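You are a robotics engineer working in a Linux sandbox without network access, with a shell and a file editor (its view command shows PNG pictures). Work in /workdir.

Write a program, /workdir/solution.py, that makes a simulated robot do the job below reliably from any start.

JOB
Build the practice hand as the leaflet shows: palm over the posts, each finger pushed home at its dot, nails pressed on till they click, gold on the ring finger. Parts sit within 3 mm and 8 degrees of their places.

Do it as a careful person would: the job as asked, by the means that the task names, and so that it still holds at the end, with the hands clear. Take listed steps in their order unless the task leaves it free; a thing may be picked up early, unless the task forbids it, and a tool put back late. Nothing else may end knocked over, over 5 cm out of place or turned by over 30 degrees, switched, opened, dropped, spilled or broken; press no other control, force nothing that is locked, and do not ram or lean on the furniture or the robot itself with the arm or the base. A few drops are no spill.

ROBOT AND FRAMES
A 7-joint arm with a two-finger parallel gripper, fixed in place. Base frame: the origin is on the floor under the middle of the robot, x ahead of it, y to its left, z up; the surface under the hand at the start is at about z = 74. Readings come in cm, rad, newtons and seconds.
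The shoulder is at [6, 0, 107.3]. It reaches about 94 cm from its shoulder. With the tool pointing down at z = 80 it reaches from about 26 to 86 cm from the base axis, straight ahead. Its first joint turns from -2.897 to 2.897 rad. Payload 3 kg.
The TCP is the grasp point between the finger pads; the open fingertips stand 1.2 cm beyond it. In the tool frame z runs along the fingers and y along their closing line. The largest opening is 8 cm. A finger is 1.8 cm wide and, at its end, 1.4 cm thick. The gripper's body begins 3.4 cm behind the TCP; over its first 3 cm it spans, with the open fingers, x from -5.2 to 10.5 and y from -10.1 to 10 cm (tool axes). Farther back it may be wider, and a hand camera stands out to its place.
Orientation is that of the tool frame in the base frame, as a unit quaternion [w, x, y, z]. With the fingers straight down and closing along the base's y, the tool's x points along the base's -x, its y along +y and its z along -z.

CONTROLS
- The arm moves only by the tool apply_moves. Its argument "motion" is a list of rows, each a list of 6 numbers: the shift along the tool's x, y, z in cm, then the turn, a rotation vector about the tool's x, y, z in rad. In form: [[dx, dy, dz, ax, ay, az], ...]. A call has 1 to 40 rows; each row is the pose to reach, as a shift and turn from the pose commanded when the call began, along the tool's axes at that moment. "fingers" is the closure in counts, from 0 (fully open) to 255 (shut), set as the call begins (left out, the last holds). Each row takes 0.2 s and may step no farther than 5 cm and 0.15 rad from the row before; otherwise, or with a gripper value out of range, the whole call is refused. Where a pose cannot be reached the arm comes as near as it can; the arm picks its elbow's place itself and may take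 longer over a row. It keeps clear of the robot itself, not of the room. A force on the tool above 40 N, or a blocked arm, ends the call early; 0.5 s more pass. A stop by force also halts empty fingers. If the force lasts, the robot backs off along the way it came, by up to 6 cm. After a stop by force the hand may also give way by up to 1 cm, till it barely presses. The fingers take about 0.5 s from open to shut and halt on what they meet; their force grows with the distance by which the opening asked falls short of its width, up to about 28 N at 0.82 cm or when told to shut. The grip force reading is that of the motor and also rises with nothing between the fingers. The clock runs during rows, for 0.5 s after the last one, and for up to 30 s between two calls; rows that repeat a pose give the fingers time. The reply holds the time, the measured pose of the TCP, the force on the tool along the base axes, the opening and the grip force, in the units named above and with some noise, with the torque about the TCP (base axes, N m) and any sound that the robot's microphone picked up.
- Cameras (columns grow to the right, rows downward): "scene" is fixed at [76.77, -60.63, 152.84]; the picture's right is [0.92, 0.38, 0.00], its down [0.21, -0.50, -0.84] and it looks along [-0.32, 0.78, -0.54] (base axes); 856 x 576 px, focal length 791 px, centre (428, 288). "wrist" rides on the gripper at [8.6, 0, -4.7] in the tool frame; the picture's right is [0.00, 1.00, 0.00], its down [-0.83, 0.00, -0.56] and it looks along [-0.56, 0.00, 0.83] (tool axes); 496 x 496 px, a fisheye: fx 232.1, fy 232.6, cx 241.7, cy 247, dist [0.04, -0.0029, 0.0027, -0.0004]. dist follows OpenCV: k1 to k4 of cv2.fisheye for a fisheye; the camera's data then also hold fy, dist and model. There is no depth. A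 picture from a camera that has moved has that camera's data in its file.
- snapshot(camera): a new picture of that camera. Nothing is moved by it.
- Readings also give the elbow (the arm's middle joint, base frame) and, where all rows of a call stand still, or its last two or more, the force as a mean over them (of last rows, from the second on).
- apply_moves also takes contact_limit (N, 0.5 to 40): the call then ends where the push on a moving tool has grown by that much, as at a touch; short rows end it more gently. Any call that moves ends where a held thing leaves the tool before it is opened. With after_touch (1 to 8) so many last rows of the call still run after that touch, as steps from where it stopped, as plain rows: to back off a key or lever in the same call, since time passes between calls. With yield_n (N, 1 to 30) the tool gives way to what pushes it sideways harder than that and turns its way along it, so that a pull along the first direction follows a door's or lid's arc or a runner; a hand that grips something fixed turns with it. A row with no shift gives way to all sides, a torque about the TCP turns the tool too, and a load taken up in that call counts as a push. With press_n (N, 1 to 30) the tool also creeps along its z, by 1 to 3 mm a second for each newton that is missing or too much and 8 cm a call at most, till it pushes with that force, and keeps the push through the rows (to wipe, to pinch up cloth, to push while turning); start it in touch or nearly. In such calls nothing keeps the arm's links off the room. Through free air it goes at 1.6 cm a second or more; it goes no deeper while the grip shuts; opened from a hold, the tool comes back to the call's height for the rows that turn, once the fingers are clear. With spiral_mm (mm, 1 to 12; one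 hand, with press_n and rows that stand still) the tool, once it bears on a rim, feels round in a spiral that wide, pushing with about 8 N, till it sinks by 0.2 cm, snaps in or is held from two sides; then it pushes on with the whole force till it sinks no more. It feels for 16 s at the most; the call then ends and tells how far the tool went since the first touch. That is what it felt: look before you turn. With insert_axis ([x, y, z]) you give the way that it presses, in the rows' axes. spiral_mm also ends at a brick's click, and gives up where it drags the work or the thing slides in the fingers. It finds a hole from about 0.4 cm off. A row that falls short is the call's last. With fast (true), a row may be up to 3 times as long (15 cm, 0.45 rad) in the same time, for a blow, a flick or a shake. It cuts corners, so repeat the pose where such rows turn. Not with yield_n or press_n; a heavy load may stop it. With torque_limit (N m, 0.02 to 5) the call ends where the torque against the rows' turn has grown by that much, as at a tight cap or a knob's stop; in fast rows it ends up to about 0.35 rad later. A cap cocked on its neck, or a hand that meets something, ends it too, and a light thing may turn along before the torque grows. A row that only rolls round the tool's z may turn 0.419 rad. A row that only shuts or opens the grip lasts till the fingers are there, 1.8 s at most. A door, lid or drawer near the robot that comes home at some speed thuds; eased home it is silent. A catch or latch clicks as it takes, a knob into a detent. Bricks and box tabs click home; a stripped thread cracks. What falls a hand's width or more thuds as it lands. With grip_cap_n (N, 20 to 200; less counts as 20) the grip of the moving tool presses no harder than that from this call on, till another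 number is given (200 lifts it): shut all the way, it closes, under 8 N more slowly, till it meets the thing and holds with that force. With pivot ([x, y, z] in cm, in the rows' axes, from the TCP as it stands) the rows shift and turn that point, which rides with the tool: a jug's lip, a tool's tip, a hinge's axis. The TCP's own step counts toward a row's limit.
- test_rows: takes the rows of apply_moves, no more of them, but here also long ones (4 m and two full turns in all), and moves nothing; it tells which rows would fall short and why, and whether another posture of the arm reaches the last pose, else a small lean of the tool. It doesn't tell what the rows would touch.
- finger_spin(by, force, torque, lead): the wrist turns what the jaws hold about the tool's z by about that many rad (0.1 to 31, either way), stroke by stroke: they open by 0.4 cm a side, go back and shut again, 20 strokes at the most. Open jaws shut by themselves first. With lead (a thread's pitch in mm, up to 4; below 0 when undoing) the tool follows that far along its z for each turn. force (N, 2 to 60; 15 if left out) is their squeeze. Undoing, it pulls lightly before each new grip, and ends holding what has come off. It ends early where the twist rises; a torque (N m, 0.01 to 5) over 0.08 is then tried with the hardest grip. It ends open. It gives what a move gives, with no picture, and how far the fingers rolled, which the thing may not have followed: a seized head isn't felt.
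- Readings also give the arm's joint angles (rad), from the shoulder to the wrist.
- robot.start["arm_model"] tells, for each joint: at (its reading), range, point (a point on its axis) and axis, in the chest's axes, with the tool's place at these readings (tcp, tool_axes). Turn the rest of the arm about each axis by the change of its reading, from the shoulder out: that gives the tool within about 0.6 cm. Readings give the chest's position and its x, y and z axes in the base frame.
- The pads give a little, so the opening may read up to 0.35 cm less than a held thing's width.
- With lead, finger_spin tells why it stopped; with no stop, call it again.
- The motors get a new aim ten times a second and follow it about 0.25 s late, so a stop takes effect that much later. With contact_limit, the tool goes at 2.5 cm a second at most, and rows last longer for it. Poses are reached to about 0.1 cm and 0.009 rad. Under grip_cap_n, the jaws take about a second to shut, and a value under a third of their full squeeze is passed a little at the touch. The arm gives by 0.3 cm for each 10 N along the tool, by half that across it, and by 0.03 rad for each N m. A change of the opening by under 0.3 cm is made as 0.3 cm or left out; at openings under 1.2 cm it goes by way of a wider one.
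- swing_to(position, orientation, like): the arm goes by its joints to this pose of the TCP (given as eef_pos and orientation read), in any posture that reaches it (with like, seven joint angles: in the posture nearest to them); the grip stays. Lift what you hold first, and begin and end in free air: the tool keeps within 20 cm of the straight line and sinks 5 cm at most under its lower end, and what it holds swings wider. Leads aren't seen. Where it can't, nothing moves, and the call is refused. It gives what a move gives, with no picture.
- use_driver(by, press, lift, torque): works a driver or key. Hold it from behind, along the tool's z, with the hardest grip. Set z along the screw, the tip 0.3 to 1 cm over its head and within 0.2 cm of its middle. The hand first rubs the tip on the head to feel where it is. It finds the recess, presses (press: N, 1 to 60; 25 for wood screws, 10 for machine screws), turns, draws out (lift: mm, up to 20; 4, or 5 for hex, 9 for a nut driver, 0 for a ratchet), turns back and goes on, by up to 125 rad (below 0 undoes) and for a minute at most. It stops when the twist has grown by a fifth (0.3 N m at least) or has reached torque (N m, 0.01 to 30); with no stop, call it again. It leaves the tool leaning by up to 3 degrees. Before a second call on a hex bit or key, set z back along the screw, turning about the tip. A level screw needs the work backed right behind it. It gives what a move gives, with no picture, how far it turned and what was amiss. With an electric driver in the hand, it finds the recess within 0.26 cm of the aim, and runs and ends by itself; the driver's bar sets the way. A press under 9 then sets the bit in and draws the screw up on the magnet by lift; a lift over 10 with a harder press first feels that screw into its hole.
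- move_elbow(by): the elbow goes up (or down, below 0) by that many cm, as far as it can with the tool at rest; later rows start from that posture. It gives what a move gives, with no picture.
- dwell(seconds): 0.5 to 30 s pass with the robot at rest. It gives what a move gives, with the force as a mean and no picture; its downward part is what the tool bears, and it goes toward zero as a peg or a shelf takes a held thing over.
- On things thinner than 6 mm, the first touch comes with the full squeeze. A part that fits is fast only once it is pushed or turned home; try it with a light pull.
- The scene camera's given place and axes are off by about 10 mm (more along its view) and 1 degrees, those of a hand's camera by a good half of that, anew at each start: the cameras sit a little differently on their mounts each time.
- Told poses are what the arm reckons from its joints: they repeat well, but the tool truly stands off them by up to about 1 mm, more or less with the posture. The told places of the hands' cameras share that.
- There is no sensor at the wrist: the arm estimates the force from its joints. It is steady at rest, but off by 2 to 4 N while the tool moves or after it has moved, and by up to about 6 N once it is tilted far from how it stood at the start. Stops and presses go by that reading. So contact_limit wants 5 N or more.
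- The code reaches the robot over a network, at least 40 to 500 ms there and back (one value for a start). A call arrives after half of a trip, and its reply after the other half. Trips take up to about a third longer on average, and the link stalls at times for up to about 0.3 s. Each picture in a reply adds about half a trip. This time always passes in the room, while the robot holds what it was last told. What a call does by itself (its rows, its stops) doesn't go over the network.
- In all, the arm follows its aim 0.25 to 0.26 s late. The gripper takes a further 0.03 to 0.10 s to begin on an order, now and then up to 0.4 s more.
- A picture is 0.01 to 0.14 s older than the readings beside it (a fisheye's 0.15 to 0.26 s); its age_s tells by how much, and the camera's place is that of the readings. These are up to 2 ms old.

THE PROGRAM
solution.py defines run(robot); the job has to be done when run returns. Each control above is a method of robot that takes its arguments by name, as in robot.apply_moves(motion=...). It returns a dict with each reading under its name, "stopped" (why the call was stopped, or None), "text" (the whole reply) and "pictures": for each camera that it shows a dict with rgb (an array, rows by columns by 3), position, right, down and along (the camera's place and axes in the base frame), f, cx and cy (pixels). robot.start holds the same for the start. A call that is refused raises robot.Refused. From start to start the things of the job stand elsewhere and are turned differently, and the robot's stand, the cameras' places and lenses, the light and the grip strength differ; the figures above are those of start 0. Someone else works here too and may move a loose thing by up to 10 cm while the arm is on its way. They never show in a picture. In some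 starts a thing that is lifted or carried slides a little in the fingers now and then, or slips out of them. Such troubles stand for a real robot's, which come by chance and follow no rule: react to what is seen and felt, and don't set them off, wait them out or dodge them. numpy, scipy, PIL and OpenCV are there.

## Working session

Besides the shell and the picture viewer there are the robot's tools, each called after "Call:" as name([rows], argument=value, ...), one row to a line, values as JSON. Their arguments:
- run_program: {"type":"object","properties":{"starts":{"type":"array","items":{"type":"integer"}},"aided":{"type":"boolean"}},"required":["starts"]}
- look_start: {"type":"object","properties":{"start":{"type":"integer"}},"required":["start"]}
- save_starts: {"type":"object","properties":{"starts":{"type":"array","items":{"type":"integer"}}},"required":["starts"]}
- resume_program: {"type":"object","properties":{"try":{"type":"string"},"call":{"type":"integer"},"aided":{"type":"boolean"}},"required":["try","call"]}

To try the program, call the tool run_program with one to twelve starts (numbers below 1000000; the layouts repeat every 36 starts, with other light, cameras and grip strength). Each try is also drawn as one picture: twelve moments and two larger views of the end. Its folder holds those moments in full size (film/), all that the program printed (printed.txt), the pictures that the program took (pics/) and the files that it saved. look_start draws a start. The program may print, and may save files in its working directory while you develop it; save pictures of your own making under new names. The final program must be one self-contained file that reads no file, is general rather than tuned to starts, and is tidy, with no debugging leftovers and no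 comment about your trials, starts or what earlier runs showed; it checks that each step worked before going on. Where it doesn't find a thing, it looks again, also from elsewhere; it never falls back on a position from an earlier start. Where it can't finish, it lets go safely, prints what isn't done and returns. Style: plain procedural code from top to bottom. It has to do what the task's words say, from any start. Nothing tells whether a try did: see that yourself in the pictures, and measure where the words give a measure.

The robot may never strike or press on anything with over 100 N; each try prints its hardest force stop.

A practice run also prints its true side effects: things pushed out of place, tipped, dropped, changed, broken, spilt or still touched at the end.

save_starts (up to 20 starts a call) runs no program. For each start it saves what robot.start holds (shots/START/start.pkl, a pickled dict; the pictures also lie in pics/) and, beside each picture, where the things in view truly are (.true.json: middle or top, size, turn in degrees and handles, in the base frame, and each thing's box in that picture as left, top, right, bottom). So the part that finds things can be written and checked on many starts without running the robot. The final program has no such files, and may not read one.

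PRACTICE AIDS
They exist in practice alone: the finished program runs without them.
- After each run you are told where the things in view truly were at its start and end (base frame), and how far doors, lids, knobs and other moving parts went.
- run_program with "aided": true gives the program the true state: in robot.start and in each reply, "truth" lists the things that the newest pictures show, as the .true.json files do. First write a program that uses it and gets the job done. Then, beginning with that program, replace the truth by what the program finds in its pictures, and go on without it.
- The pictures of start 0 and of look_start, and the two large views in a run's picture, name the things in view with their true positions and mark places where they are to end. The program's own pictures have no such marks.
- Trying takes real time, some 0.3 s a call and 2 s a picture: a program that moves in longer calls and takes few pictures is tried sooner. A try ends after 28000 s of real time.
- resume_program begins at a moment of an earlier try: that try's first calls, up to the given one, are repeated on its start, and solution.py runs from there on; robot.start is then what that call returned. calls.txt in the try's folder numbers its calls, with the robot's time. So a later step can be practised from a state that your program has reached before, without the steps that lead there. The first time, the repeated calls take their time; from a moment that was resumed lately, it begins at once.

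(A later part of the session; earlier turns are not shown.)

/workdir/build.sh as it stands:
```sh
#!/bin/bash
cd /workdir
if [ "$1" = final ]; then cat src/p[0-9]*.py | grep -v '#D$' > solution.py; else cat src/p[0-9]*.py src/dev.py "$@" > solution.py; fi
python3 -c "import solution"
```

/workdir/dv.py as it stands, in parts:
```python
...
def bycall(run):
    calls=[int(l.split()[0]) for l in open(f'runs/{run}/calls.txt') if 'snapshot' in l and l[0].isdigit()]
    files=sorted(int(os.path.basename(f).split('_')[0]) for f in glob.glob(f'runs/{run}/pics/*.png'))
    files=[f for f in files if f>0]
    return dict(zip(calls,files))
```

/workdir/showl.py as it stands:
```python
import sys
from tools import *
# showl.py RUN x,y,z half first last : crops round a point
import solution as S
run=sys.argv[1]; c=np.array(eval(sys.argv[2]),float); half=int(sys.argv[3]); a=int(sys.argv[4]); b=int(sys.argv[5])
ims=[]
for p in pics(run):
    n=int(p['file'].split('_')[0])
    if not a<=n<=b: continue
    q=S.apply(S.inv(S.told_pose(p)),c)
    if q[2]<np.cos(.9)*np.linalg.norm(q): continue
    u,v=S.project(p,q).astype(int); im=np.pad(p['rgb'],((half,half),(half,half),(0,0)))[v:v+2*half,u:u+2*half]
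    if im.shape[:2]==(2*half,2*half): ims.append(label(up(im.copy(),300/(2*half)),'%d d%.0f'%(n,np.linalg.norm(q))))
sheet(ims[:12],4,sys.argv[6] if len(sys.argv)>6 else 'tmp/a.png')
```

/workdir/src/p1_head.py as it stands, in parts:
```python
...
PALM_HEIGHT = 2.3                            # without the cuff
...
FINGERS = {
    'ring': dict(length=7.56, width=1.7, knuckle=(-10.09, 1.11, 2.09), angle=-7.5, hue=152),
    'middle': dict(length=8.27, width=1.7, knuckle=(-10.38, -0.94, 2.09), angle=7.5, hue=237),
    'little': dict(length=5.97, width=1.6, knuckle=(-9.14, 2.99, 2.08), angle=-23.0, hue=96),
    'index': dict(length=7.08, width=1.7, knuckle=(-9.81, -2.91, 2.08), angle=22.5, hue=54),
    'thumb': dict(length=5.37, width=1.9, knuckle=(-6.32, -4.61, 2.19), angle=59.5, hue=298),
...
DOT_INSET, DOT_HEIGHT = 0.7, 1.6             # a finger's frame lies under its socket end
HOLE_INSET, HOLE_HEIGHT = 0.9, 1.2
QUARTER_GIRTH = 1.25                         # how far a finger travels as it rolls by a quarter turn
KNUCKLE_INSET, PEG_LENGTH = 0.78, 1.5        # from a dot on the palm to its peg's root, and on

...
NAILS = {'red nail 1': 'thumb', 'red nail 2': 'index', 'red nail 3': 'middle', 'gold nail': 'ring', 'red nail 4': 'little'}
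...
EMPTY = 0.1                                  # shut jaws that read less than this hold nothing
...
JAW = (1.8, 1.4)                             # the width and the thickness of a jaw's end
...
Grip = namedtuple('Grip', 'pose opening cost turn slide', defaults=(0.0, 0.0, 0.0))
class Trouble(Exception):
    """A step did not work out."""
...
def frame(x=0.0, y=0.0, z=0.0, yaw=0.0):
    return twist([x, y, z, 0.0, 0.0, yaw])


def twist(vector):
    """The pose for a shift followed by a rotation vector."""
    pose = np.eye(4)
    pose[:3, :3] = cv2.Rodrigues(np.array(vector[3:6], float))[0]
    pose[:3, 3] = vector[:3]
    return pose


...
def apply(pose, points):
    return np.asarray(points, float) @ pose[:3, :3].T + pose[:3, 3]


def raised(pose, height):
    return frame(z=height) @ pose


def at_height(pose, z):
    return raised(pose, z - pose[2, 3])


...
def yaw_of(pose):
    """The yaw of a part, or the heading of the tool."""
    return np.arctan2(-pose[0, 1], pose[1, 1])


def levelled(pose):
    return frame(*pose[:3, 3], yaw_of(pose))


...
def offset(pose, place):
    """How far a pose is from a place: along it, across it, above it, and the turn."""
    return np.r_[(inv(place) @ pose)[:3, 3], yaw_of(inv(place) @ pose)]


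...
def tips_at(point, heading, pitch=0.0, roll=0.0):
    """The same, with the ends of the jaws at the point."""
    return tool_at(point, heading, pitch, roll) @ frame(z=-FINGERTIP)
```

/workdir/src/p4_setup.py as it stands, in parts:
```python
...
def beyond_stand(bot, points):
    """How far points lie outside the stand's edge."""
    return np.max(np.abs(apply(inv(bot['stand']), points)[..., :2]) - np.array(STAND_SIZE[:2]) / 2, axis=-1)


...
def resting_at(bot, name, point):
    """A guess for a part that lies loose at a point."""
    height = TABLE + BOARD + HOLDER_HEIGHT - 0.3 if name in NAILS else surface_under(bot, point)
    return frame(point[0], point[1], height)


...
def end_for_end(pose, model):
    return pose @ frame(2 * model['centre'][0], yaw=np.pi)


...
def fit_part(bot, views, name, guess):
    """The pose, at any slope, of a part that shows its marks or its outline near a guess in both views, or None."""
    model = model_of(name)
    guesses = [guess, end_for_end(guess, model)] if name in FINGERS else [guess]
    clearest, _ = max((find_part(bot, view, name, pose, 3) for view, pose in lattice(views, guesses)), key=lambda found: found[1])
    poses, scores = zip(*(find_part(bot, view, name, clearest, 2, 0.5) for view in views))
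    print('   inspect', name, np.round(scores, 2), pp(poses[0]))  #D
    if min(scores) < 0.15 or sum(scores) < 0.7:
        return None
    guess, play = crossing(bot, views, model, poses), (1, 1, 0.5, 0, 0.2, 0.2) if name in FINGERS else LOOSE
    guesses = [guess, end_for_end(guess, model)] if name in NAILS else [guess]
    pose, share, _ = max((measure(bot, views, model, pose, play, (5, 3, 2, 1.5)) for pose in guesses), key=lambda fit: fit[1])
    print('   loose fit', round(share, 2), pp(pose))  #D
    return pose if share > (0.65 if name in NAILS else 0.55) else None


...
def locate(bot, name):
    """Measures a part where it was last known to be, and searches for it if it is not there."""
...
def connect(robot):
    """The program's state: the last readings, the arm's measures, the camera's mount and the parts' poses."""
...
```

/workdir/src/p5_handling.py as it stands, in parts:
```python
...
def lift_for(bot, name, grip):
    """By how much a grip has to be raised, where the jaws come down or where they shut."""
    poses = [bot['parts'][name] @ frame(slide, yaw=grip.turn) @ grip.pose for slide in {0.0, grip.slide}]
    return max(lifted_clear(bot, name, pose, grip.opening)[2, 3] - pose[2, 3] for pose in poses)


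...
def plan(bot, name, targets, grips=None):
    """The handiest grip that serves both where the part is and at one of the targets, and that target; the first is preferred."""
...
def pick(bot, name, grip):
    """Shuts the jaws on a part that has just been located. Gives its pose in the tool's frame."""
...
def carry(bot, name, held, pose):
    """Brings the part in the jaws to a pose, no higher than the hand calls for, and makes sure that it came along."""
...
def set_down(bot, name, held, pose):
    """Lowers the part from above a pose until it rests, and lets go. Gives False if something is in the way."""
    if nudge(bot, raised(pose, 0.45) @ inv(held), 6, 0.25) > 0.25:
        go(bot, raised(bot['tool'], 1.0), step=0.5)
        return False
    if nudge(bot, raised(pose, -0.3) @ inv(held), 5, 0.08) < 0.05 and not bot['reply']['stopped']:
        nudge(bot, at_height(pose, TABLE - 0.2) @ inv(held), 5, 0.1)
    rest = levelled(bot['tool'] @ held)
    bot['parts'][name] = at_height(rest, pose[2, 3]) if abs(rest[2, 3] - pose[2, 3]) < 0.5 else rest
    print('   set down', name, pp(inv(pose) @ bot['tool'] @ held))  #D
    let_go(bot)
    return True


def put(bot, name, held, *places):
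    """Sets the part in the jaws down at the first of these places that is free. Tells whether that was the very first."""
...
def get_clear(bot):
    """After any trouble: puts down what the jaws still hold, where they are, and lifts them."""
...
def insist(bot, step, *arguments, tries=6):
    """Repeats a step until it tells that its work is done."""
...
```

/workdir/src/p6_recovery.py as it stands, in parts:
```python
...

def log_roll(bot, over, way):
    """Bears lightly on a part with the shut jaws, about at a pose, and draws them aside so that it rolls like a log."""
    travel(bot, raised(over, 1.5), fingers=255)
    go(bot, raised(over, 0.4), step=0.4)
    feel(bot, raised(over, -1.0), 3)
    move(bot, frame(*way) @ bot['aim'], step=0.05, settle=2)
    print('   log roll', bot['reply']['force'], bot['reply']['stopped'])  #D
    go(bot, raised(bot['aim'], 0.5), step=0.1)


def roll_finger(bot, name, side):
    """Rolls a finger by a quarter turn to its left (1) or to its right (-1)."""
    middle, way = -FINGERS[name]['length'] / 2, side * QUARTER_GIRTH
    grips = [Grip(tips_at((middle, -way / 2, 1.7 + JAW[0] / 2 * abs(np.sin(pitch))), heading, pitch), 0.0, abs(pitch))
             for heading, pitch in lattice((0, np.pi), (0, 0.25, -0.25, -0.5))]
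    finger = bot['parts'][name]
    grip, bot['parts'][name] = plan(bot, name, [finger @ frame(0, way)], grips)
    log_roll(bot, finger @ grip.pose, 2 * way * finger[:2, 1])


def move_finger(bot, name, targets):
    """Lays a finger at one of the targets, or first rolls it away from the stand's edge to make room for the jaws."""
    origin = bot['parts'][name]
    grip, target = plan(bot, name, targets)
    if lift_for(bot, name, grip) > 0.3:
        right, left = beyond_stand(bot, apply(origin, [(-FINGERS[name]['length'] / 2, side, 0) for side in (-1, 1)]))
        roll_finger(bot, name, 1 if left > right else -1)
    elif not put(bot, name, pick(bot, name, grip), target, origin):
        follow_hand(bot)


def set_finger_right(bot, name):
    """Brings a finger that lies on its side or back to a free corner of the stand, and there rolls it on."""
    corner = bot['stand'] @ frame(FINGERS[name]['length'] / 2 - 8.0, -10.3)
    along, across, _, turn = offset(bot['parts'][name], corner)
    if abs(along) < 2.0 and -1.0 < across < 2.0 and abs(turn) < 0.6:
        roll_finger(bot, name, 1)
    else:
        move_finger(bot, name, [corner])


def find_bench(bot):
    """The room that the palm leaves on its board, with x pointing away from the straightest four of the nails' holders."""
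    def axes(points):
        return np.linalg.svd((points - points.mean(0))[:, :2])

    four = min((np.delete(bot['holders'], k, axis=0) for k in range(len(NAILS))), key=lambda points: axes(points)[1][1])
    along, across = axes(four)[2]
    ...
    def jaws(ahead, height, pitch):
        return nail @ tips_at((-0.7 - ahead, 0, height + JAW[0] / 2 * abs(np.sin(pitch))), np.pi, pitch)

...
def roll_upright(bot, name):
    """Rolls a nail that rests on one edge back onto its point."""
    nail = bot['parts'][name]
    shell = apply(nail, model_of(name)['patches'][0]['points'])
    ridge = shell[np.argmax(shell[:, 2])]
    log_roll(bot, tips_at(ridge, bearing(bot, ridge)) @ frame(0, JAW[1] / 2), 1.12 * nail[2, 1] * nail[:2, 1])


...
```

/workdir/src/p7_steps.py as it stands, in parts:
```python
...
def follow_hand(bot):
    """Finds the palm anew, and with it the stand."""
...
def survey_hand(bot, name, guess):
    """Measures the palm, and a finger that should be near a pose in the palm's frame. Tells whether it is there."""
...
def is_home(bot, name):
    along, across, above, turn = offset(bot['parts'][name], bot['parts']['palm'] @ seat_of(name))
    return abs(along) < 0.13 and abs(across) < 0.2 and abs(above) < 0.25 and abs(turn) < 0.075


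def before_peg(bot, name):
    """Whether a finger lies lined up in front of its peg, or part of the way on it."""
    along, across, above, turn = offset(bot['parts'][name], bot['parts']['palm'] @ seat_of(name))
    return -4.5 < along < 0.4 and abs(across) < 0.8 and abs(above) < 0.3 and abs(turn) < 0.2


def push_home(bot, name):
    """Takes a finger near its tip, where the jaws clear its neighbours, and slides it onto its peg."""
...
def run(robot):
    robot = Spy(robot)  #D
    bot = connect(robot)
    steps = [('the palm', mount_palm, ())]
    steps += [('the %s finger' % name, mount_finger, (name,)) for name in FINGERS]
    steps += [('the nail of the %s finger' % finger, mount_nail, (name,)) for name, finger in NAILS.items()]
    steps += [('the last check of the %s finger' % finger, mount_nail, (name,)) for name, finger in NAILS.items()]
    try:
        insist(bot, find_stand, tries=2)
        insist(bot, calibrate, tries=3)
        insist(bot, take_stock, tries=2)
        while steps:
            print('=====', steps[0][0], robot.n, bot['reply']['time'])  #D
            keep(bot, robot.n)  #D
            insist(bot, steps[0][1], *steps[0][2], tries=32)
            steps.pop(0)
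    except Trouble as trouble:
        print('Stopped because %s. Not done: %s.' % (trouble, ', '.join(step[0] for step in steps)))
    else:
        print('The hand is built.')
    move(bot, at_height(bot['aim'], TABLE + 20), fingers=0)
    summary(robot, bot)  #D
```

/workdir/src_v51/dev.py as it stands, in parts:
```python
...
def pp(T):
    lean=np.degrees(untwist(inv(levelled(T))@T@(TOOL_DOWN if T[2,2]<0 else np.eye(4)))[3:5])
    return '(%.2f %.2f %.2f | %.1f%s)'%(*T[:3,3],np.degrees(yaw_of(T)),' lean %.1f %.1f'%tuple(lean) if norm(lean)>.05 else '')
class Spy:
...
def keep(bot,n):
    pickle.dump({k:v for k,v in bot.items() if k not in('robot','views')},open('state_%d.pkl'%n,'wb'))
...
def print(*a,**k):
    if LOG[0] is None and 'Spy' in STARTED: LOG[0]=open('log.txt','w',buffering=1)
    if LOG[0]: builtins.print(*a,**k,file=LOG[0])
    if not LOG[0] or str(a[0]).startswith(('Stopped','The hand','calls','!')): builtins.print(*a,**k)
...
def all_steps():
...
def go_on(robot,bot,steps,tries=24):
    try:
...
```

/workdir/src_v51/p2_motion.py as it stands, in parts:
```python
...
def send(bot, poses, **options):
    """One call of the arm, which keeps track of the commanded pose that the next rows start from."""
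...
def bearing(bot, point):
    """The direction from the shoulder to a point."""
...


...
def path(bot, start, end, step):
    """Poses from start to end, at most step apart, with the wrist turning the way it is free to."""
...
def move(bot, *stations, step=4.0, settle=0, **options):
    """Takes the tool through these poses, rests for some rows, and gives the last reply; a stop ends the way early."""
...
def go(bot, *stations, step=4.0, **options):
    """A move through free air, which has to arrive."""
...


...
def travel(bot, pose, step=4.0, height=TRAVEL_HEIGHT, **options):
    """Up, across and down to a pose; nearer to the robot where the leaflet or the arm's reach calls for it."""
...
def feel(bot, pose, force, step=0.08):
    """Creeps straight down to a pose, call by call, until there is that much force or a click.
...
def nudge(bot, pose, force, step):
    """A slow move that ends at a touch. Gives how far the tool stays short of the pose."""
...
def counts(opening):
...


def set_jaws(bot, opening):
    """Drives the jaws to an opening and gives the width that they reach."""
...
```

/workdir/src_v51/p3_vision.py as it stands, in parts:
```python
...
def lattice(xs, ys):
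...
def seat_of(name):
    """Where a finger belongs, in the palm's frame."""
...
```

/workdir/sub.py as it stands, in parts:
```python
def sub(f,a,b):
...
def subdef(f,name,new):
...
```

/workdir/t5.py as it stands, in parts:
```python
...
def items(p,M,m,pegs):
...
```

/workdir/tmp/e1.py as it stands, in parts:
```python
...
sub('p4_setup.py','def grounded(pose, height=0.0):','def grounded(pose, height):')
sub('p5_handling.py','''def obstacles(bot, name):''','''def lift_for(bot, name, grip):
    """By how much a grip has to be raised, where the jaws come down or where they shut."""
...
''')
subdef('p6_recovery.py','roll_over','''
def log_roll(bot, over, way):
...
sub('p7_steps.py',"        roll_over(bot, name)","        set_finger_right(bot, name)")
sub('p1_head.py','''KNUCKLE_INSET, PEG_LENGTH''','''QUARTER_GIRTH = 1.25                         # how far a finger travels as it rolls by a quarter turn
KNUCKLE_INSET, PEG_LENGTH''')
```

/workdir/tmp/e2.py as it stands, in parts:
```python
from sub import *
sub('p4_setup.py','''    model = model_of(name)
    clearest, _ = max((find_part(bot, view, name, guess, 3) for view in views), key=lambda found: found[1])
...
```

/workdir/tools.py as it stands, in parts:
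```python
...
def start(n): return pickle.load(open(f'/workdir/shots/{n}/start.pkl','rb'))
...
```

Call:
resume_program(try="052_start124", call=274)

```text
start 124: the program ran to its end; ended at 764 s after 100 calls; force stops 0; side effects: none; picture: runs/056_start124/film.png
truly, at the start (base frame, cm): practice stand middle [52.3, 52.8, 76.2], turned -46.0 degrees; practice palm middle [69.3, 32.8, 75.9], turned -24.0 degrees; practice ring finger middle [26.8, 79.9, 75.4], turned -50.0 degrees; practice thumb middle [29.5, 76.3, 75.4], turned -57.0 degrees; practice middle finger middle [32.1, 73.0, 75.4], turned -53.0 degrees; practice little finger middle [34.5, 69.7, 75.4], turned -48.0 degrees; practice index finger middle [41.2, 69.0, 75.4], turned 120.0 degrees; practice nail middle [75.3, 21.7, 76.0], turned -24.0 degrees; practice nail middle [76.7, 25.0, 76.0], turned -24.0 degrees; practice nail middle [78.2, 28.3, 76.0], turned -24.0 degrees; practice nail middle [79.6, 31.6, 76.0], turned -24.0 degrees; practice nail middle [81.1, 34.9, 76.0], turned -24.0 degrees
truly, at the end (base frame, cm): practice stand middle [52.3, 52.8, 76.2], turned -46.0 degrees; practice palm middle [54.9, 55.1, 76.7], turned -47.0 degrees; practice ring finger middle [45.7, 50.4, 76.1], turned -54.0 degrees; practice thumb middle [29.5, 76.3, 75.4], turned -57.0 degrees; practice middle finger middle [47.5, 47.6, 76.1], turned -38.0 degrees; practice little finger middle [45.2, 53.9, 76.1], turned -70.0 degrees; practice index finger middle [51.8, 42.7, 76.1], turned -142.0 degrees; practice nail middle [75.3, 21.7, 76.0], turned -24.0 degrees; practice nail middle [76.7, 25.0, 76.0], turned -24.0 degrees; practice nail middle [78.2, 28.3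, 76.0], turned -24.0 degrees; practice nail middle [79.6, 31.6, 76.0], turned -24.0 degrees; practice nail middle [81.1, 34.9, 76.0], turned -24.0 degrees; palm board middle [71.8, 31.7, 75.0], turned -24.0 degrees; practice hand leaflet middle [74.7, 73.9, 87.3], turned -39.0 degrees; finger board middle [32.0, 72.9, 74.3], turned -53.0 degrees
! moved 0.3 (0.5, 1.45) [-0.06  1.08 -0.01] 177 False [-0.3]
! moved 0.3 (0.5, 1.45) [0.07 2.35 0.  ] -3 True [0.8]
! moved 0.3 (0.5, 1.45) [ 0.05 -2.43 -0.02] -177 False [2.6]
! moved 0.3 (0.5, 1.45) [0.13 2.39 0.  ] -3 True [2.9]
! moved 0.6 (0.5, 1.45) [ 0.09 -1.92 -0.  ] -177 False [1.2]
! moved 0.6 (0.5, 1.45) [ 0.05 -2.34  0.  ] 2 True [2.4]
! moved 0.6 (0.5, 1.45) [ 0.1   1.83 -0.05] 177 False [0.6]
! moved 0.6 (0.5, 1.45) [0.08 2.36 0.  ] -4 True [2.9]
! moved 0.15 (0.5, 1.45) [ 0.09 -2.28 -0.02] -177 False [0.1]
! moved 0.15 (0.5, 1.45) [0.07 2.25 0.  ] -3 True [2.0]
! moved 0.15 (0.5, 1.45) [ 0.08 -2.39  0.01] -176 False [-0.1]
! moved 0.15 (0.5, 1.45) [0.09 2.34 0.  ] -4 True [2.7]
```

```bash
cd /workdir && cat > tmp/e3.py <<'E'
from sub import *
subdef('p6_recovery.py','log_roll','''
def rub(bot, over, force, way):
    """Bears lightly on a part with the shut jaws, about at a pose, and draws them along a way."""
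    travel(bot, raised(over, 1.5), fingers=255)
    go(bot, raised(over, 0.4), step=0.4)
    feel(bot, raised(over, -1.0), force)
    move(bot, frame(*way) @ bot['aim'], step=0.05, settle=2)
    print('   rubbed', bot['reply']['force'], bot['reply']['stopped'])  #D
    go(bot, raised(bot['aim'], 0.5), step=0.1)
''')
subdef('p6_recovery.py','roll_finger','''
def drag_clear(bot, name):
    """Drags a finger sideways, away from the stand's edge, till there is room for a jaw in between."""
    finger, middle = bot['parts'][name], -FINGERS[name]['length'] / 2
    centre = apply(finger, (middle, 0, 0))
    outward = bot['stand'][:2, 1] * np.sign(apply(inv(bot['stand']), centre)[1])
    way = outward * np.clip(3.4 - beyond_stand(bot, centre), 0.5, 2.5)
    touches = [Grip(tips_at((middle, 0, 1.6 + JAW[0] / 2 * abs(np.sin(pitch))), heading, pitch), 0.0, abs(pitch))
               for heading, pitch in lattice((0, np.pi), (0, 0.25, -0.25, -0.5))]
    touch, bot['parts'][name] = plan(bot, name, [frame(*way) @ finger], touches)
    rub(bot, finger @ touch.pose @ frame(0, 0.7 * outward @ (finger @ touch.pose)[:2, 1]), 6, way)
''')
subdef('p6_recovery.py','move_finger','''
def move_finger(bot, name, targets):
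    """Lays a finger at one of the targets, or first makes room for the jaws."""
    origin = bot['parts'][name]
    grip, target = plan(bot, name, targets)
    if lift_for(bot, name, grip) > 0.3:
        drag_clear(bot, name)
    elif not put(bot, name, pick(bot, name, grip), target, origin):
        follow_hand(bot)
''')
subdef('p6_recovery.py','set_finger_right','''
def set_finger_right(bot, name):
    """Brings a finger that lies on its side or back to a free corner of the stand, where a rising stroke of a pad tips it over."""
    finger, middle, opening = bot['parts'][name], -FINGERS[name]['length'] / 2, 3.6
    corner = bot['stand'] @ frame(-8.5 - middle, -8.7)
    along, across, _, turn = offset(finger @ frame(middle), corner @ frame(middle))
    if abs(along) > 1.0 or abs(across) > 0.5 or abs(turn) > 0.2:
        return move_finger(bot, name, [corner])
    stroke = [finger @ tips_at((middle, pad - opening / 2, height), 0) for pad, height in ((1.4, 0.3), (-0.5, 1.4), (-2.5, 1.55))]
    travel(bot, raised(stroke[0], 2.4), fingers=counts(opening))
    if nudge(bot, stroke[0], 8, 0.3) > 0.3:
        raise Trouble('the jaws met something beside the %s' % name)
    bot['parts'][name] = finger @ frame(0, -2.3)
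    go(bot, *stroke[1:], step=0.3)
    go(bot, raised(bot['aim'], 1.5), step=0.5)
''')
sub('p6_recovery.py',"log_roll(bot, tips_at(ridge, bearing(bot, ridge)) @ frame(0, JAW[1] / 2), 1.12","rub(bot, tips_at(ridge, bearing(bot, ridge)) @ frame(0, JAW[1] / 2), 3, 1.12")
sub('p6_recovery.py',"back onto its point.\"\"\"","back onto its point, like a log.\"\"\"")
sub('p1_head.py','''QUARTER_GIRTH = 1.25                         # how far a finger travels as it rolls by a quarter turn
''','')
E
PYTHONPATH=. python3 tmp/e3.py
cat > src/exp26.py <<'E'
def run(robot):
    robot=Spy(robot); bot=connect(robot); rng=np.random.default_rng(int(abs(robot.start['eef_pos'][0])*100)+SEED)
    for s in (find_stand,calibrate,take_stock,mount_palm): insist(bot,s)
    for k,name in enumerate(FINGERS):
      try:
        locate(bot,name); tgt=bot['parts']['palm'] @ seat_of(name) @ frame(-PEG_LENGTH - 1.5); c=frame(-FINGERS[name]['length']/2)
        grip,_=plan(bot,name,[tgt,bot['parts'][name]]); held=pick(bot,name,grip)
        go(bot,raised(bot['aim'],4),step=1)
        way=path(bot,bot['aim'],at_height(tgt@inv(held),bot['aim'][2,3]),.3)
        ys=np.array([(inv(bot['stand'])@w@held@c)[1,3] for w in way])
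        w=way[np.argmin(abs(ys-rng.uniform(12.6,14.5)))] if (k+SEED)%2==0 else way[rng.integers(len(way))]
        go(bot,w@twist([0,0,0,rng.uniform(-.4,.4),0,0]),step=2.5)
        send(bot,[frame(*-.8*i*bot['stand'][:2,1]*(k%2))@bot['aim'] for i in (1,2,3)],fingers=counts(4)); bot['holding']=None; t=robot.t
        bot['parts'][name]=at_height(levelled(bot['tool']@held),resting_at(bot,name,bot['tool'][:3,3])[2,3]); get_clear(bot)
        print('===== dropped',name,robot.n,pp(inv(bot['stand'])@bot['parts'][name]@c)); keep(bot,robot.n)
      except Trouble as tr: print('! drop failed',tr); get_clear(bot); t=robot.t
      try: insist(bot,mount_finger,name,tries=20); print('! home',name,'after',round(robot.t-t),'s')
      except Trouble as tr: print('! trouble',tr); break
SEED=0
E
./build.sh src/exp26.py
```

```text
(no output)
```

Call:
run_program(starts=[19,20])

```text
start 19: the program ran to its end; ended at 1002 s after 459 calls; force stops 0; side effects: none; picture: runs/057_start19/film.png
truly, at the start (base frame, cm): practice stand middle [45.5, 48.1, 76.2], turned -44.0 degrees; practice palm middle [61.0, 30.9, 75.9], turned -49.0 degrees; practice ring finger middle [19.9, 78.6, 75.4], turned -38.0 degrees; practice thumb middle [23.4, 75.6, 75.4], turned -45.0 degrees; practice middle finger middle [26.6, 72.9, 75.4], turned -41.0 degrees; practice little finger middle [29.7, 70.2, 75.4], turned -36.0 degrees; practice index finger middle [34.8, 67.7, 75.4], turned 145.0 degrees; practice nail middle [61.6, 18.4, 76.0], turned -49.0 degrees; practice nail middle [64.3, 20.7, 76.0], turned -49.0 degrees; practice nail middle [67.0, 23.1, 76.0], turned -49.0 degrees; practice nail middle [69.8, 25.4, 76.0], turned -49.0 degrees; practice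 nail middle [72.5, 27.7, 76.0], turned -49.0 degrees; palm board middle [62.8, 28.9, 75.0], turned -49.0 degrees
truly, at the end (base frame, cm): practice stand middle [41.1, 51.4, 76.2], turned -42.0 degrees; practice palm middle [43.4, 53.9, 76.6], turned -43.0 degrees; practice ring finger middle [34.7, 48.5, 76.1], turned -47.0 degrees; practice thumb middle [22.7, 76.7, 75.4], turned -46.0 degrees; practice middle finger middle [36.3, 46.1, 76.1], turned -39.0 degrees; practice little finger middle [33.9, 51.9, 76.1], turned -62.0 degrees; practice index finger middle [36.5, 48.8, 77.7], turned 43.0 degrees; practice nail middle [61.6, 18.4, 76.0], turned -49.0 degrees; practice nail middle [64.3, 20.7, 76.0], turned -49.0 degrees; practice nail middle [67.0, 23.1, 76.0], turned -49.0 degrees; practice nail middle [69.8, 25.4, 76.0], turned -49.0 degrees; practice nail middle [72.5, 27.7, 76.0], turned -49.0 degrees; practice hand leaflet middle [58.8, 71.9, 87.3], turned -43.0 degrees; finger board middle [25.8, 73.9, 74.3], turned -42.0 degrees; palm board middle [62.8, 28.9, 75.0], turned -49.0 degrees
! home ring after 80 s
! home middle after 166 s
! home little after 105 s
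! trouble the index is not to be found

start 20: the program ran to its end; ended at 1429 s after 672 calls; force stops 0; side effects: none; picture: runs/057_start20/film.png
truly, at the start (base frame, cm): practice stand middle [34.4, 51.9, 76.2], turned -48.0 degrees; practice palm middle [51.3, 35.2, 75.9], turned -51.0 degrees; practice ring finger middle [10.0, 84.5, 75.4], turned -46.0 degrees; practice thumb middle [13.0, 81.0, 75.4], turned -53.0 degrees; practice middle finger middle [15.8, 77.9, 75.4], turned -49.0 degrees; practice little finger middle [18.5, 74.8, 75.4], turned -44.0 degrees; practice index finger middle [23.6, 70.4, 75.4], turned 166.0 degrees; practice nail middle [51.4, 22.6, 76.0], turned -51.0 degrees; practice nail middle [54.2, 24.9, 76.0], turned -51.0 degrees; practice nail middle [57.0, 27.1, 76.0], turned -51.0 degrees; practice nail middle [59.8, 29.4, 76.0], turned -51.0 degrees; practice nail middle [62.7, 31.6, 76.0], turned -51.0 degrees; palm board middle [53.0, 33.1, 75.0], turned -51.0 degrees
truly, at the end (base frame, cm): practice stand middle [34.4, 51.9, 76.2], turned -48.0 degrees; practice palm middle [37.0, 54.2, 76.7], turned -47.0 degrees; practice ring finger middle [27.8, 49.6, 76.1], turned -54.0 degrees; practice thumb middle [38.8, 47.3, 76.1], turned 13.0 degrees; practice middle finger middle [29.5, 46.8, 76.1], turned -39.0 degrees; practice little finger middle [27.4, 53.1, 76.1], turned -70.0 degrees; practice index finger middle [32.6, 45.6, 76.1], turned -24.0 degrees; practice nail middle [51.4, 22.6, 76.0], turned -51.0 degrees; practice nail middle [54.2, 24.9, 76.0], turned -51.0 degrees; practice nail middle [57.0, 27.1, 76.0], turned -51.0 degrees; practice nail middle [59.8, 29.4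, 76.0], turned -51.0 degrees; practice nail middle [62.7, 31.6, 76.0], turned -51.0 degrees; practice hand leaflet middle [54.3, 70.1, 87.3], turned -43.0 degrees; palm board middle [53.0, 33.1, 75.0], turned -51.0 degrees; finger board middle [15.6, 78.0, 74.3], turned -49.0 degrees
! home ring after 228 s
! home middle after 200 s
! home little after 201 s
! home index after 247 s
! drop failed the arm did not get where it was sent (stopped in row 8: the held thing left the tool; the commanded pose is now the measured one)
! home thumb after 276 s
```

```bash
cd /workdir && cat > short.sh <<'E'
#!/bin/bash
grep -v -e elbow -e refit -e 'loose fit' -e ' inspect ' -e 'inspected palm' -e calib -e '   hand' -e '   finger' -e 'was asked' -e confirm -e ' sink ' -e ' rolled' runs/$1/log.txt | awk '/feel/{last=$0; next} {if(last){print last; last=""} print}' | awk "/${2:-dropped}/{p=1} p" | cut -c1-${3:-110}
E
chmod +x short.sh; ./short.sh 057_start20 | grep -v -e pushed -e 'set down' -e plan; echo; awk '/dropped index/{p=1} p' runs/057_start19/log.txt | head -12 | cut -c1-120; ls runs/057_start19/*.pkl
```

```text
===== dropped ring 85 (-5.95 12.32 -0.70 | -10.3)
   inspected ring UPSET (24.47 60.12 76.60 | 21.4) 
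   gripped ring 0.0 (0.01 0.03 -0.03 | -0.1 lean -0.2 -0.0)
Trying again: the jaws did not get the ring
   inspected ring UPSET (22.57 61.75 74.30 | 32.6) 
   gripped ring 1.43 (-0.03 0.04 -0.02 | 0.2 lean -0.1 0.1)
   inspected ring UPSET (36.90 42.23 75.30 | 42.8) 
   inspected ring UPSET (38.86 40.20 75.30 | 40.4) 
   gripped ring 1.39 (-0.02 -0.05 -0.00 | -0.4 lean 0.2 0.1)
   inspected ring UPSET (36.92 42.15 75.30 | 42.7) 
   inspected ring  (38.49 40.08 75.40 | 39.2) 
   gripped ring 1.46 (-0.03 -0.02 -0.02 | 0.1 lean -0.1 -0.1)
   gripped ring 1.43 (0.00 -0.01 0.06 | 0.0 lean -0.1 -0.1)
! home ring after 228 s
   inspected middle  (18.78 80.60 74.65 | 40.9) 
   gripped middle 1.5 (0.01 -0.02 0.02 | -0.1 lean 0.1 0.1)
===== dropped middle 204 (-8.75 -0.19 0.00 | 6.5)
   inspected middle UPSET (30.71 49.77 75.30 | 55.9) 
   gripped middle 1.5 (0.00 -0.06 0.01 | -0.1 lean 0.1 -0.1)
   inspected middle UPSET (37.00 42.54 75.30 | 42.8) 
   inspected middle UPSET (38.88 40.54 75.30 | 39.6) 
   gripped middle 1.39 (0.03 -0.02 0.03 | 0.1 lean 0.1 -0.2)
   inspected middle UPSET (37.04 42.43 75.30 | 42.5) 
   inspected middle  (38.44 40.47 75.32 | 39.5) 
   gripped middle 1.5 (0.01 0.02 0.05 | 0.1 lean -0.0 0.1)
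   gripped middle 1.46 (-0.01 -0.04 0.02 | -0.3 lean -0.2 -0.1)
! home middle after 200 s
   inspected little  (20.46 76.94 74.59 | 45.7) 
   gripped little 1.39 (-0.09 -0.01 0.04 | 0.0 lean 0.1 -0.2)
===== dropped little 312 (-3.94 13.46 -0.70 | -15.6)
   inspected little UPSET (22.36 62.70 74.30 | 63.3) 
   gripped little 1.46 (0.00 0.03 0.03 | -0.2 lean 0.1 -0.1)
   inspected little UPSET (36.13 41.71 75.30 | 43.2) 
   inspected little UPSET (37.88 39.86 75.30 | 40.3) 
   gripped little 1.43 (0.02 -0.01 0.03 | 0.1 lean -0.0 0.1)
   inspected little UPSET (36.28 41.68 75.30 | 41.6) 
   inspected little  (37.69 39.73 75.33 | 36.5) 
   gripped little 1.36 (0.01 -0.04 0.02 | 0.1 lean 0.3 -0.0)
   gripped little 1.33 (-0.03 0.05 -0.03 | 0.0 lean 0.0 -0.1)
! home little after 201 s
   inspected index  (22.65 66.96 74.61 | -103.6) 
   gripped index 1.5 (0.07 0.08 -0.10 | 0.1 lean -0.2 0.3)
===== dropped index 418 (3.75 18.08 -0.70 | -152.5)
   inspected index UPSET (27.89 73.31 74.30 | 96.7) 
   gripped index 1.67 (-0.03 -0.00 0.06 | -0.1 lean 0.2 -0.3)
   lifted [19.  3. 26.] [ 1.4  0.4 -0.4  2.5 -0.3  0.3  0.6] None
   inspected index UPSET (37.50 42.79 75.30 | 42.4) 
   gripped index 1.53 (0.03 0.01 -0.03 | -0.1 lean 0.1 0.1)
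   inspected index UPSET (36.66 42.10 75.30 | 42.4) 
   inspected index UPSET (38.16 40.48 75.30 | 44.8) 
   gripped index 1.46 (-0.05 0.00 0.01 | -0.2 lean 0.1 -0.2)
   inspected index UPSET (36.62 42.15 75.30 | 42.8) 
   inspected index  (33.11 35.69 75.33 | -132.9) 
   gripped index 1.5 (0.00 0.00 -0.02 | 0.1 lean -0.0 0.1)
   gripped index 1.46 (-0.01 -0.02 0.04 | -0.2 lean 0.1 -0.1)
! home index after 247 s
   inspected thumb  (15.07 82.61 74.63 | 36.5) 
   gripped thumb 1.7 (-0.05 -0.04 0.01 | 0.2)
      #542 {} [22.05, 67.22, 80.3] F [-1.5, -0.5, -0.4] w 0.0 row 8: the held thing left the tool; the 
! drop failed the arm did not get where it was sent (stopped in row 8: the held thing left the tool; the comma
   search thumb 0.89 (18.14 70.15 74.60 | -122.4)
   inspected thumb UPSET (20.58 74.24 74.30 | 61.0) 
   gripped thumb 1.43 (-0.02 0.03 -0.04 | -0.1 lean -0.2 0.1)
   inspected thumb UPSET (35.93 41.57 75.30 | 43.8) 
   inspected thumb UPSET (37.68 39.57 75.30 | 32.5) 
   gripped thumb 1.73 (-0.03 0.03 0.03 | 0.1 lean -0.1 0.1)
   inspected thumb UPSET (36.09 41.57 75.30 | 43.7) 
   inspected thumb UPSET (38.43 39.11 75.30 | 38.2) 
   gripped thumb 1.46 (-0.02 -0.01 0.04 | -0.2 lean 0.1 0.0)
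   inspected thumb UPSET (36.12 41.53 75.30 | 42.9) 
   inspected thumb  (38.05 38.95 75.33 | 30.1) 
   gripped thumb 1.7 (0.03 0.00 0.02 | 0.2 lean -0.1 -0.1)
   gripped thumb 1.63 (-0.03 -0.05 -0.04 | -0.1 lean 0.3 -0.2)
! home thumb after 276 s

===== dropped index 277 (-3.24 -2.27 0.00 | 70.4)
   elbow [22.  4. 24.] [ 1.3  0.5 -0.4  2.2 -0.3  0.2 -0.8]
   inspect index [0.25 0.35] (37.38 51.89 75.30 | 51.7)
   rolled index [0.52 0.49] (39.75 43.83 76.02 | -97.1)
   inspected index UPSET (40.62 50.86 75.52 | 82.9) 
   inspect palm [0.94 0.93] (45.77 58.19 75.29 | 47.5)
   loose fit 0.97 (45.64 58.23 75.27 | 48.2 lean -0.4 -0.2)
      refit 0.0 0.68 (45.63 58.24 75.26 | 48.2)
   inspected palm  (45.63 58.24 75.26 | 48.2) 
   plan index cost 6.3 own 6.3 turn 0 slide -2.6 (-6.08 0.00 1.55 | -0.0) [True]
   gripped index 0.0 (0.04 -0.01 -0.07 | 0.2 lean 0.3 0.1)
Trying again: the jaws did not get the index
runs/057_start19/state_128.pkl
runs/057_start19/state_215.pkl
runs/057_start19/state_277.pkl
runs/057_start19/state_77.pkl
```

```bash
cd /workdir && python3 - <<'E'
from dv import *
b=bycall('057_start19'); print([(c,f) for c,f in b.items() if 277<c<345])
E
./short.sh 057_start19 'dropped index' | grep -v -e plan | head -40
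```

```text
[(279, 323), (281, 325), (283, 327), (285, 330), (294, 339), (296, 341), (298, 343), (300, 346), (308, 354), (310, 356), (312, 358), (314, 360), (316, 362), (318, 365), (320, 367), (322, 369), (324, 371), (326, 373), (333, 380), (335, 383), (337, 385), (339, 387), (341, 389), (343, 391)]
===== dropped index 277 (-3.24 -2.27 0.00 | 70.4)
   inspected index UPSET (40.62 50.86 75.52 | 82.9) 
   gripped index 0.0 (0.04 -0.01 -0.07 | 0.2 lean 0.3 0.1)
Trying again: the jaws did not get the index
   inspected index UPSET (40.63 50.32 76.51 | 85.8) 
   gripped index 0.0 (-0.03 0.01 0.04 | 0.2 lean -0.2 0.0)
Trying again: the jaws did not get the index
   search index 0.71 (35.14 52.68 75.30 | 125.3)
   search index 0.62 (35.31 52.50 75.30 | 125.5)
   inspected index UPSET (43.54 47.83 75.30 | -1.2) 
Trying again: the jaws met something on the way down to the index
   search index 0.72 (35.12 52.62 75.30 | 125.5)
   search index 0.65 (35.30 52.50 75.30 | 125.7)
   inspected index UPSET (43.55 47.81 75.30 | -1.7) 
Trying again: the jaws met something on the way down to the index
   inspected index UPSET (42.52 49.48 75.86 | 36.9) 
Trying again: the jaws met something on the way down to the index
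   inspected index UPSET (44.02 49.53 75.30 | 26.6) 
Trying again: the jaws met something on the way down to the index
   inspected index UPSET (43.87 49.57 75.30 | 29.1) 
Trying again: the jaws met something on the way down to the index
   inspected index UPSET (42.39 49.57 75.91 | 40.1) 
Trying again: the jaws met something on the way down to the index
   inspected index UPSET (43.99 49.56 75.30 | 27.0) 
Trying again: the jaws met something on the way down to the index
   search index 0.52 (33.57 51.67 75.30 | 142.5)
   search index 0.22 (66.23 22.40 74.60 | -145.1)
   search index 0.0 (21.00 73.12 74.60 | -0.0)
   search index 0.55 (33.88 51.69 75.30 | 132.9)
   search index 0.46 (37.22 51.71 74.60 | 39.6)
   search index 0.26 (32.76 5.98 74.60 | -64.8)
   search index 0.15 (19.88 46.47 74.60 | 61.8)
   search index 0.56 (37.79 46.18 74.60 | -141.7)
   search index 0.54 (33.64 51.69 75.30 | 138.3)
   search index 0.22 (71.98 26.18 74.60 | 32.6)
   search index 0.0 (21.00 73.12 74.60 | -0.0)
   search index 0.57 (33.96 51.76 75.30 | 123.7)
   search index 0.57 (34.18 51.72 75.30 | 123.0)
! trouble the index is not to be found
```

```bash
cd /workdir && python3 showl.py 057_start19 37.5,48.5,77 130 323 369 tmp/a.png
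```

```text
(no output)
```

View /workdir/tmp/a.png

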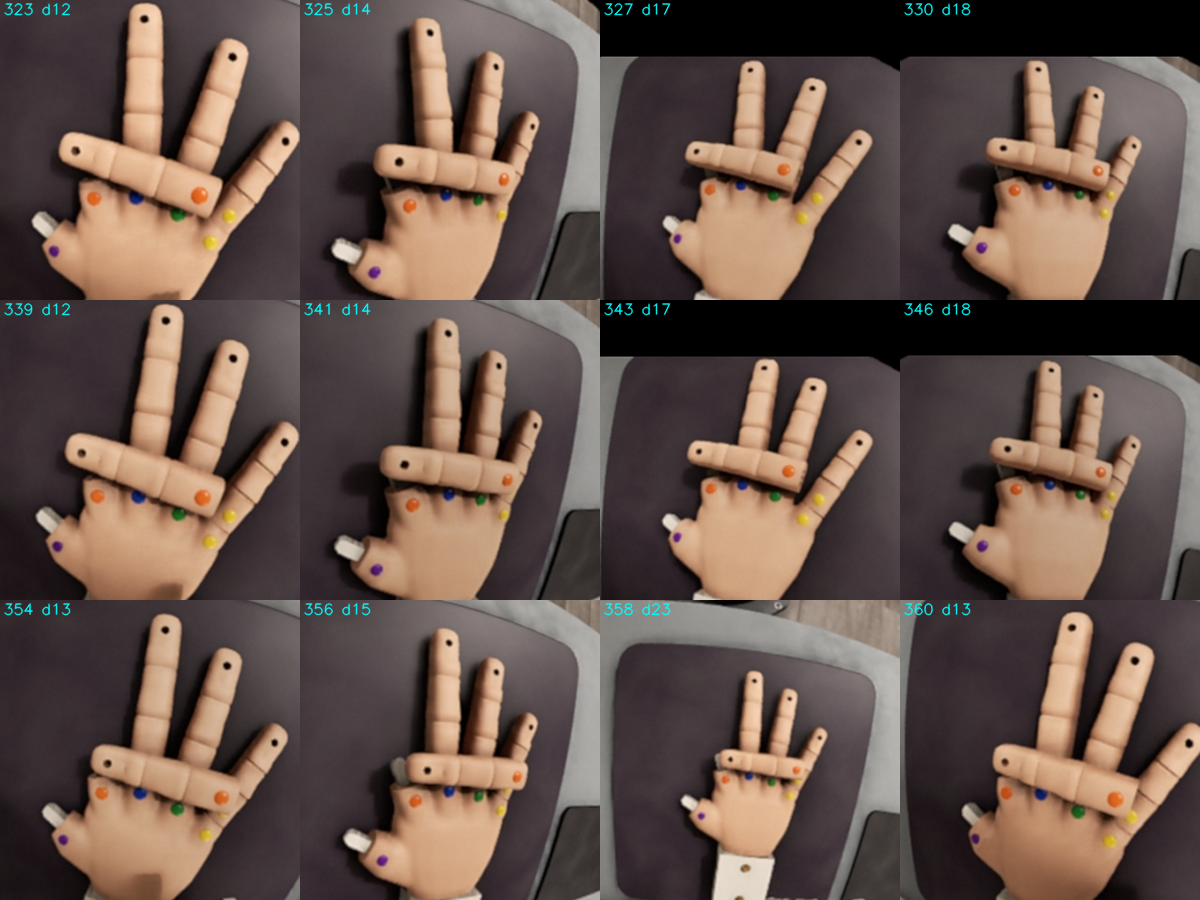

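```bash
cd /workdir; grep -h "   plan" runs/0{36,45,51}_*/log.txt | grep -v -e nail -e palm | awk '{print $2, $(NF-2),$(NF-1),$NF}' | grep 'True.*False\|False' | sort | uniq -c; sed -n '/^def bring_to_peg/,/^def bed_on_hand/p' src/p7_steps.py; sed -n '1,60p' src/p6_recovery.py; grep -n -i "leaflet's order" -r src/p*.py
```

```text
     26 index [True, False, False]
     36 little [True, False, False]
     26 middle [True, False, False]
     50 ring [True, False, False]
     26 thumb [True, False, False]
def bring_to_peg(bot, name):
    """Lays a finger in front of its peg, or onto the stand if it has to be gripped anew for that."""
    move_finger(bot, name, [bot['parts']['palm'] @ seat_of(name) @ frame(-PEG_LENGTH - 1.5),
                            bot['stand'] @ frame(-2.5, -8.5), bot['stand'] @ frame(-2.5, -9.5, 0, -0.4)])


def mount_finger(bot, name):
    lined_up = name in bot['parts'] and before_peg(bot, name)
    if not (lined_up and survey_hand(bot, name, inv(bot['parts']['palm']) @ bot['parts'][name]) and before_peg(bot, name)):
        locate(bot, name)
    if bot['upset'][name]:
        follow_hand(bot)
        set_finger_right(bot, name)
    elif not before_peg(bot, name):
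        bring_to_peg(bot, name)
    elif lined_up and is_home(bot, name):
        return True
    elif lined_up:
        push_home(bot, name)
    return False


def bed_on_hand(bot, name):
# ---------------------------------------------------------------- setting fallen parts right

def rub(bot, over, force, way):
    """Bears lightly on a part with the shut jaws, about at a pose, and draws them along a way."""
    travel(bot, raised(over, 1.5), fingers=255)
    go(bot, raised(over, 0.4), step=0.4)
    feel(bot, raised(over, -1.0), force)
    move(bot, frame(*way) @ bot['aim'], step=0.05, settle=2)
    print('   rubbed', bot['reply']['force'], bot['reply']['stopped'])  #D
    go(bot, raised(bot['aim'], 0.5), step=0.1)


def drag_clear(bot, name):
    """Drags a finger sideways, away from the stand's edge, till there is room for a jaw in between."""
    finger, middle = bot['parts'][name], -FINGERS[name]['length'] / 2
    centre = apply(finger, (middle, 0, 0))
    outward = bot['stand'][:2, 1] * np.sign(apply(inv(bot['stand']), centre)[1])
    way = outward * np.clip(3.4 - beyond_stand(bot, centre), 0.5, 2.5)
    touches = [Grip(tips_at((middle, 0, 1.6 + JAW[0] / 2 * abs(np.sin(pitch))), heading, pitch), 0.0, abs(pitch))
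               for heading, pitch in lattice((0, np.pi), (0, 0.25, -0.25, -0.5))]
    touch, bot['parts'][name] = plan(bot, name, [frame(*way) @ finger], touches)
    rub(bot, finger @ touch.pose @ frame(0, 0.7 * outward @ (finger @ touch.pose)[:2, 1]), 6, way)


def move_finger(bot, name, targets):
    """Lays a finger at one of the targets, or first makes room for the jaws."""
    origin = bot['parts'][name]
    grip, target = plan(bot, name, targets)
    if lift_for(bot, name, grip) > 0.3:
        drag_clear(bot, name)
    elif not put(bot, name, pick(bot, name, grip), target, origin):
        follow_hand(bot)


def set_finger_right(bot, name):
    """Brings a finger that lies on its side or back to a free corner of the stand, where a rising stroke of a pad tips it over."""
    finger, middle, opening = bot['parts'][name], -FINGERS[name]['length'] / 2, 3.6
    corner = bot['stand'] @ frame(-8.5 - middle, -8.7)
    along, across, _, turn = offset(finger @ frame(middle), corner @ frame(middle))
    if abs(along) > 1.0 or abs(across) > 0.5 or abs(turn) > 0.2:
        return move_finger(bot, name, [corner])
    stroke = [finger @ tips_at((middle, pad - opening / 2, height), 0) for pad, height in ((1.4, 0.3), (-0.5, 1.4), (-2.5, 1.55))]
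    travel(bot, raised(stroke[0], 2.4), fingers=counts(opening))
    if nudge(bot, stroke[0], 8, 0.3) > 0.3:
        raise Trouble('the jaws met something beside the %s' % name)
    bot['parts'][name] = finger @ frame(0, -2.3)
    go(bot, *stroke[1:], step=0.3)
    go(bot, raised(bot['aim'], 1.5), step=0.5)


def find_bench(bot):
    """The room that the palm leaves on its board, with x pointing away from the straightest four of the nails' holders."""
    def axes(points):
        return np.linalg.svd((points - points.mean(0))[:, :2])

    four = min((np.delete(bot['holders'], k, axis=0) for k in range(len(NAILS))), key=lambda points: axes(points)[1][1])
    along, across = axes(four)[2]
    row = four.mean(0)[:2] + along * np.median((bot['holders'] - four.mean(0))[:, :2] @ along)
    across = across * np.sign(across @ (apply(bot['parts']['palm'], (-4.75, -1.2, 0))[:2] - row))
    bench = frame(*row, TABLE + BOARD, np.arctan2(across[1], across[0]))
src/p1_head.py:26:# In the leaflet's order: length, width, the dot on the palm, the peg's direction, the dot's hue
```

```bash
cd /workdir && cat > tmp/e4.py <<'E'
from sub import *
import re
s=open('src/p6_recovery.py').read()
a=s.index('def move_finger'); b=s.index('def find_bench')
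s=s[:a]+'''def free_corner(bot, name):
    """A place for a finger on the stand that the hand leaves free."""
    return bot['stand'] @ frame(FINGERS[name]['length'] / 2 - 8.2, -8.9)


def move_finger(bot, name, *targets):
    """Lays a finger at one of the targets, going round in front of the palm, or first makes room for the jaws."""
    origin = bot['parts'][name]
    grip, target = plan(bot, name, targets)
    if lift_for(bot, name, grip) > 0.3:
        return drag_clear(bot, name)
    held = pick(bot, name, grip)
    if offset(origin, bot['stand'])[1] > 4 and offset(target, bot['stand'])[1] < -2:
        carry(bot, name, held, frame(*apply(bot['stand'], (-9.0, 2.0, PALM_HEIGHT + 0.6)), yaw_of(target))
              @ frame(FINGERS[name]['length'] / 2))
    if not put(bot, name, held, target, origin):
        follow_hand(bot)


def set_finger_right(bot, name):
    """Brings a finger that lies on its side or back to the free corner, where a rising stroke of one pad tips it over."""
    finger, middle, opening = bot['parts'][name], -FINGERS[name]['length'] / 2, 3.6
    along, across, _, turn = offset(finger @ frame(middle), free_corner(bot, name) @ frame(middle))
    if abs(along) > 1.0 or abs(across) > 0.4 or abs(turn) > 0.2:
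        return move_finger(bot, name, free_corner(bot, name))
    stroke = [finger @ tips_at((middle, pad - opening / 2, height), 0) for pad, height in ((1.4, 0.3), (-0.5, 1.4), (-2.3, 1.55))]
    travel(bot, raised(stroke[0], 2.4), fingers=counts(opening))
    if nudge(bot, stroke[0], 8, 0.3) > 0.3:
        raise Trouble('the jaws met something beside the %s' % name)
    bot['parts'][name] = finger @ frame(0, -2.3)
    go(bot, *stroke[1:], step=0.3)
    go(bot, raised(bot['aim'], 1.5), step=0.5)


'''+s[b:]
open('src/p6_recovery.py','w').write(s)
s=open('src/p7_steps.py').read()
a=s.index('def bring_to_peg'); b=s.index('def bed_on_hand')
s=s[:a]+'''def lay_out(bot, name):
    """Lays a finger in front of its peg; by way of the free corner if it has to be turned over or gripped anew."""
    lined_up = name in bot['parts'] and before_peg(bot, name)
    if not (lined_up and survey_hand(bot, name, inv(bot['parts']['palm']) @ bot['parts'][name]) and before_peg(bot, name)):
        locate(bot, name)
    if bot['upset'][name]:
        follow_hand(bot)
        set_finger_right(bot, name)
    elif not before_peg(bot, name):
        move_finger(bot, name, bot['parts']['palm'] @ seat_of(name) @ frame(-PEG_LENGTH - 1.5), free_corner(bot, name))
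    else:
        return bool(lined_up)
    return False


def mount_finger(bot, name):
    if not lay_out(bot, name):
        return False
    if is_home(bot, name):
        return True
    push_home(bot, name)
    return False


'''+s[b:]
open('src/p7_steps.py','w').write(s)
sub('p7_steps.py','''    steps += [('the %s finger' % name, mount_finger''','''    steps += [('laying out the %s finger' % name, lay_out, (name,)) for name in NAILS.values()]
    steps += [('the %s finger' % name, mount_finger''')
sub('dev.py','''    steps += [('the %s finger' % name, mount_finger''','''    steps += [('laying out the %s finger' % name, lay_out, (name,)) for name in NAILS.values()]
    steps += [('the %s finger' % name, mount_finger''')
sub('p4_setup.py','''    guesses = [guess, end_for_end(guess, model)] if name in FINGERS else [guess]
    clearest''','''    guesses = [guess]
    if name in FINGERS:
        guesses = [raised(pose, height) for pose, height in lattice((guess, end_for_end(guess, model)), (0, DOT_HEIGHT))]
    clearest''')
sub('p5_handling.py','''    if nudge(bot, raised(pose, 0.45) @ inv(held), 6, 0.25) > 0.25:
        go(''','''    short = nudge(bot, raised(pose, 0.45) @ inv(held), 6, 0.25)
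    if bot['reply']['width'] < EMPTY:
        raise Trouble('the %s slipped out of the jaws' % name)
    if short > 0.25:
        go(''')
E
PYTHONPATH=. python3 tmp/e4.py
cat > src/exp27.py <<'E'
def run(robot):
    robot=Spy(robot); bot=connect(robot); rng=np.random.default_rng(int(abs(robot.start['eef_pos'][0])*100))
    for s in (find_stand,calibrate,take_stock,mount_palm): insist(bot,s)
    for k,name in enumerate(NAILS.values()):
      try:
        locate(bot,name); L=FINGERS[name]['length']; side=-1 if k%2==0 else 1
        tgt=at_height(bot['stand']@frame(rng.uniform(-7,0),side*(12.5+rng.uniform(.3,1.2)),0,rng.uniform(-.06,.06))@frame(L/2),75.8)
        grip,_=plan(bot,name,[tgt]); held=pick(bot,name,grip); carry(bot,name,held,tgt)
        set_jaws(bot,3); bot['holding']=None; t=robot.t; get_clear(bot)
        print('===== dropped',name,robot.n,pp(inv(bot['stand'])@tgt@frame(-L/2))); keep(bot,robot.n)
      except Trouble as tr: print('! drop failed',tr); get_clear(bot); t=robot.t
      try: insist(bot,lay_out,name,tries=20); print('! laid',name,'after',round(robot.t-t),'s')
      except Trouble as tr: print('! trouble',tr); return
    go_on(robot,bot,all_steps()[6:11],10)
E
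./build.sh src/exp27.py
```

```text
(no output)
```

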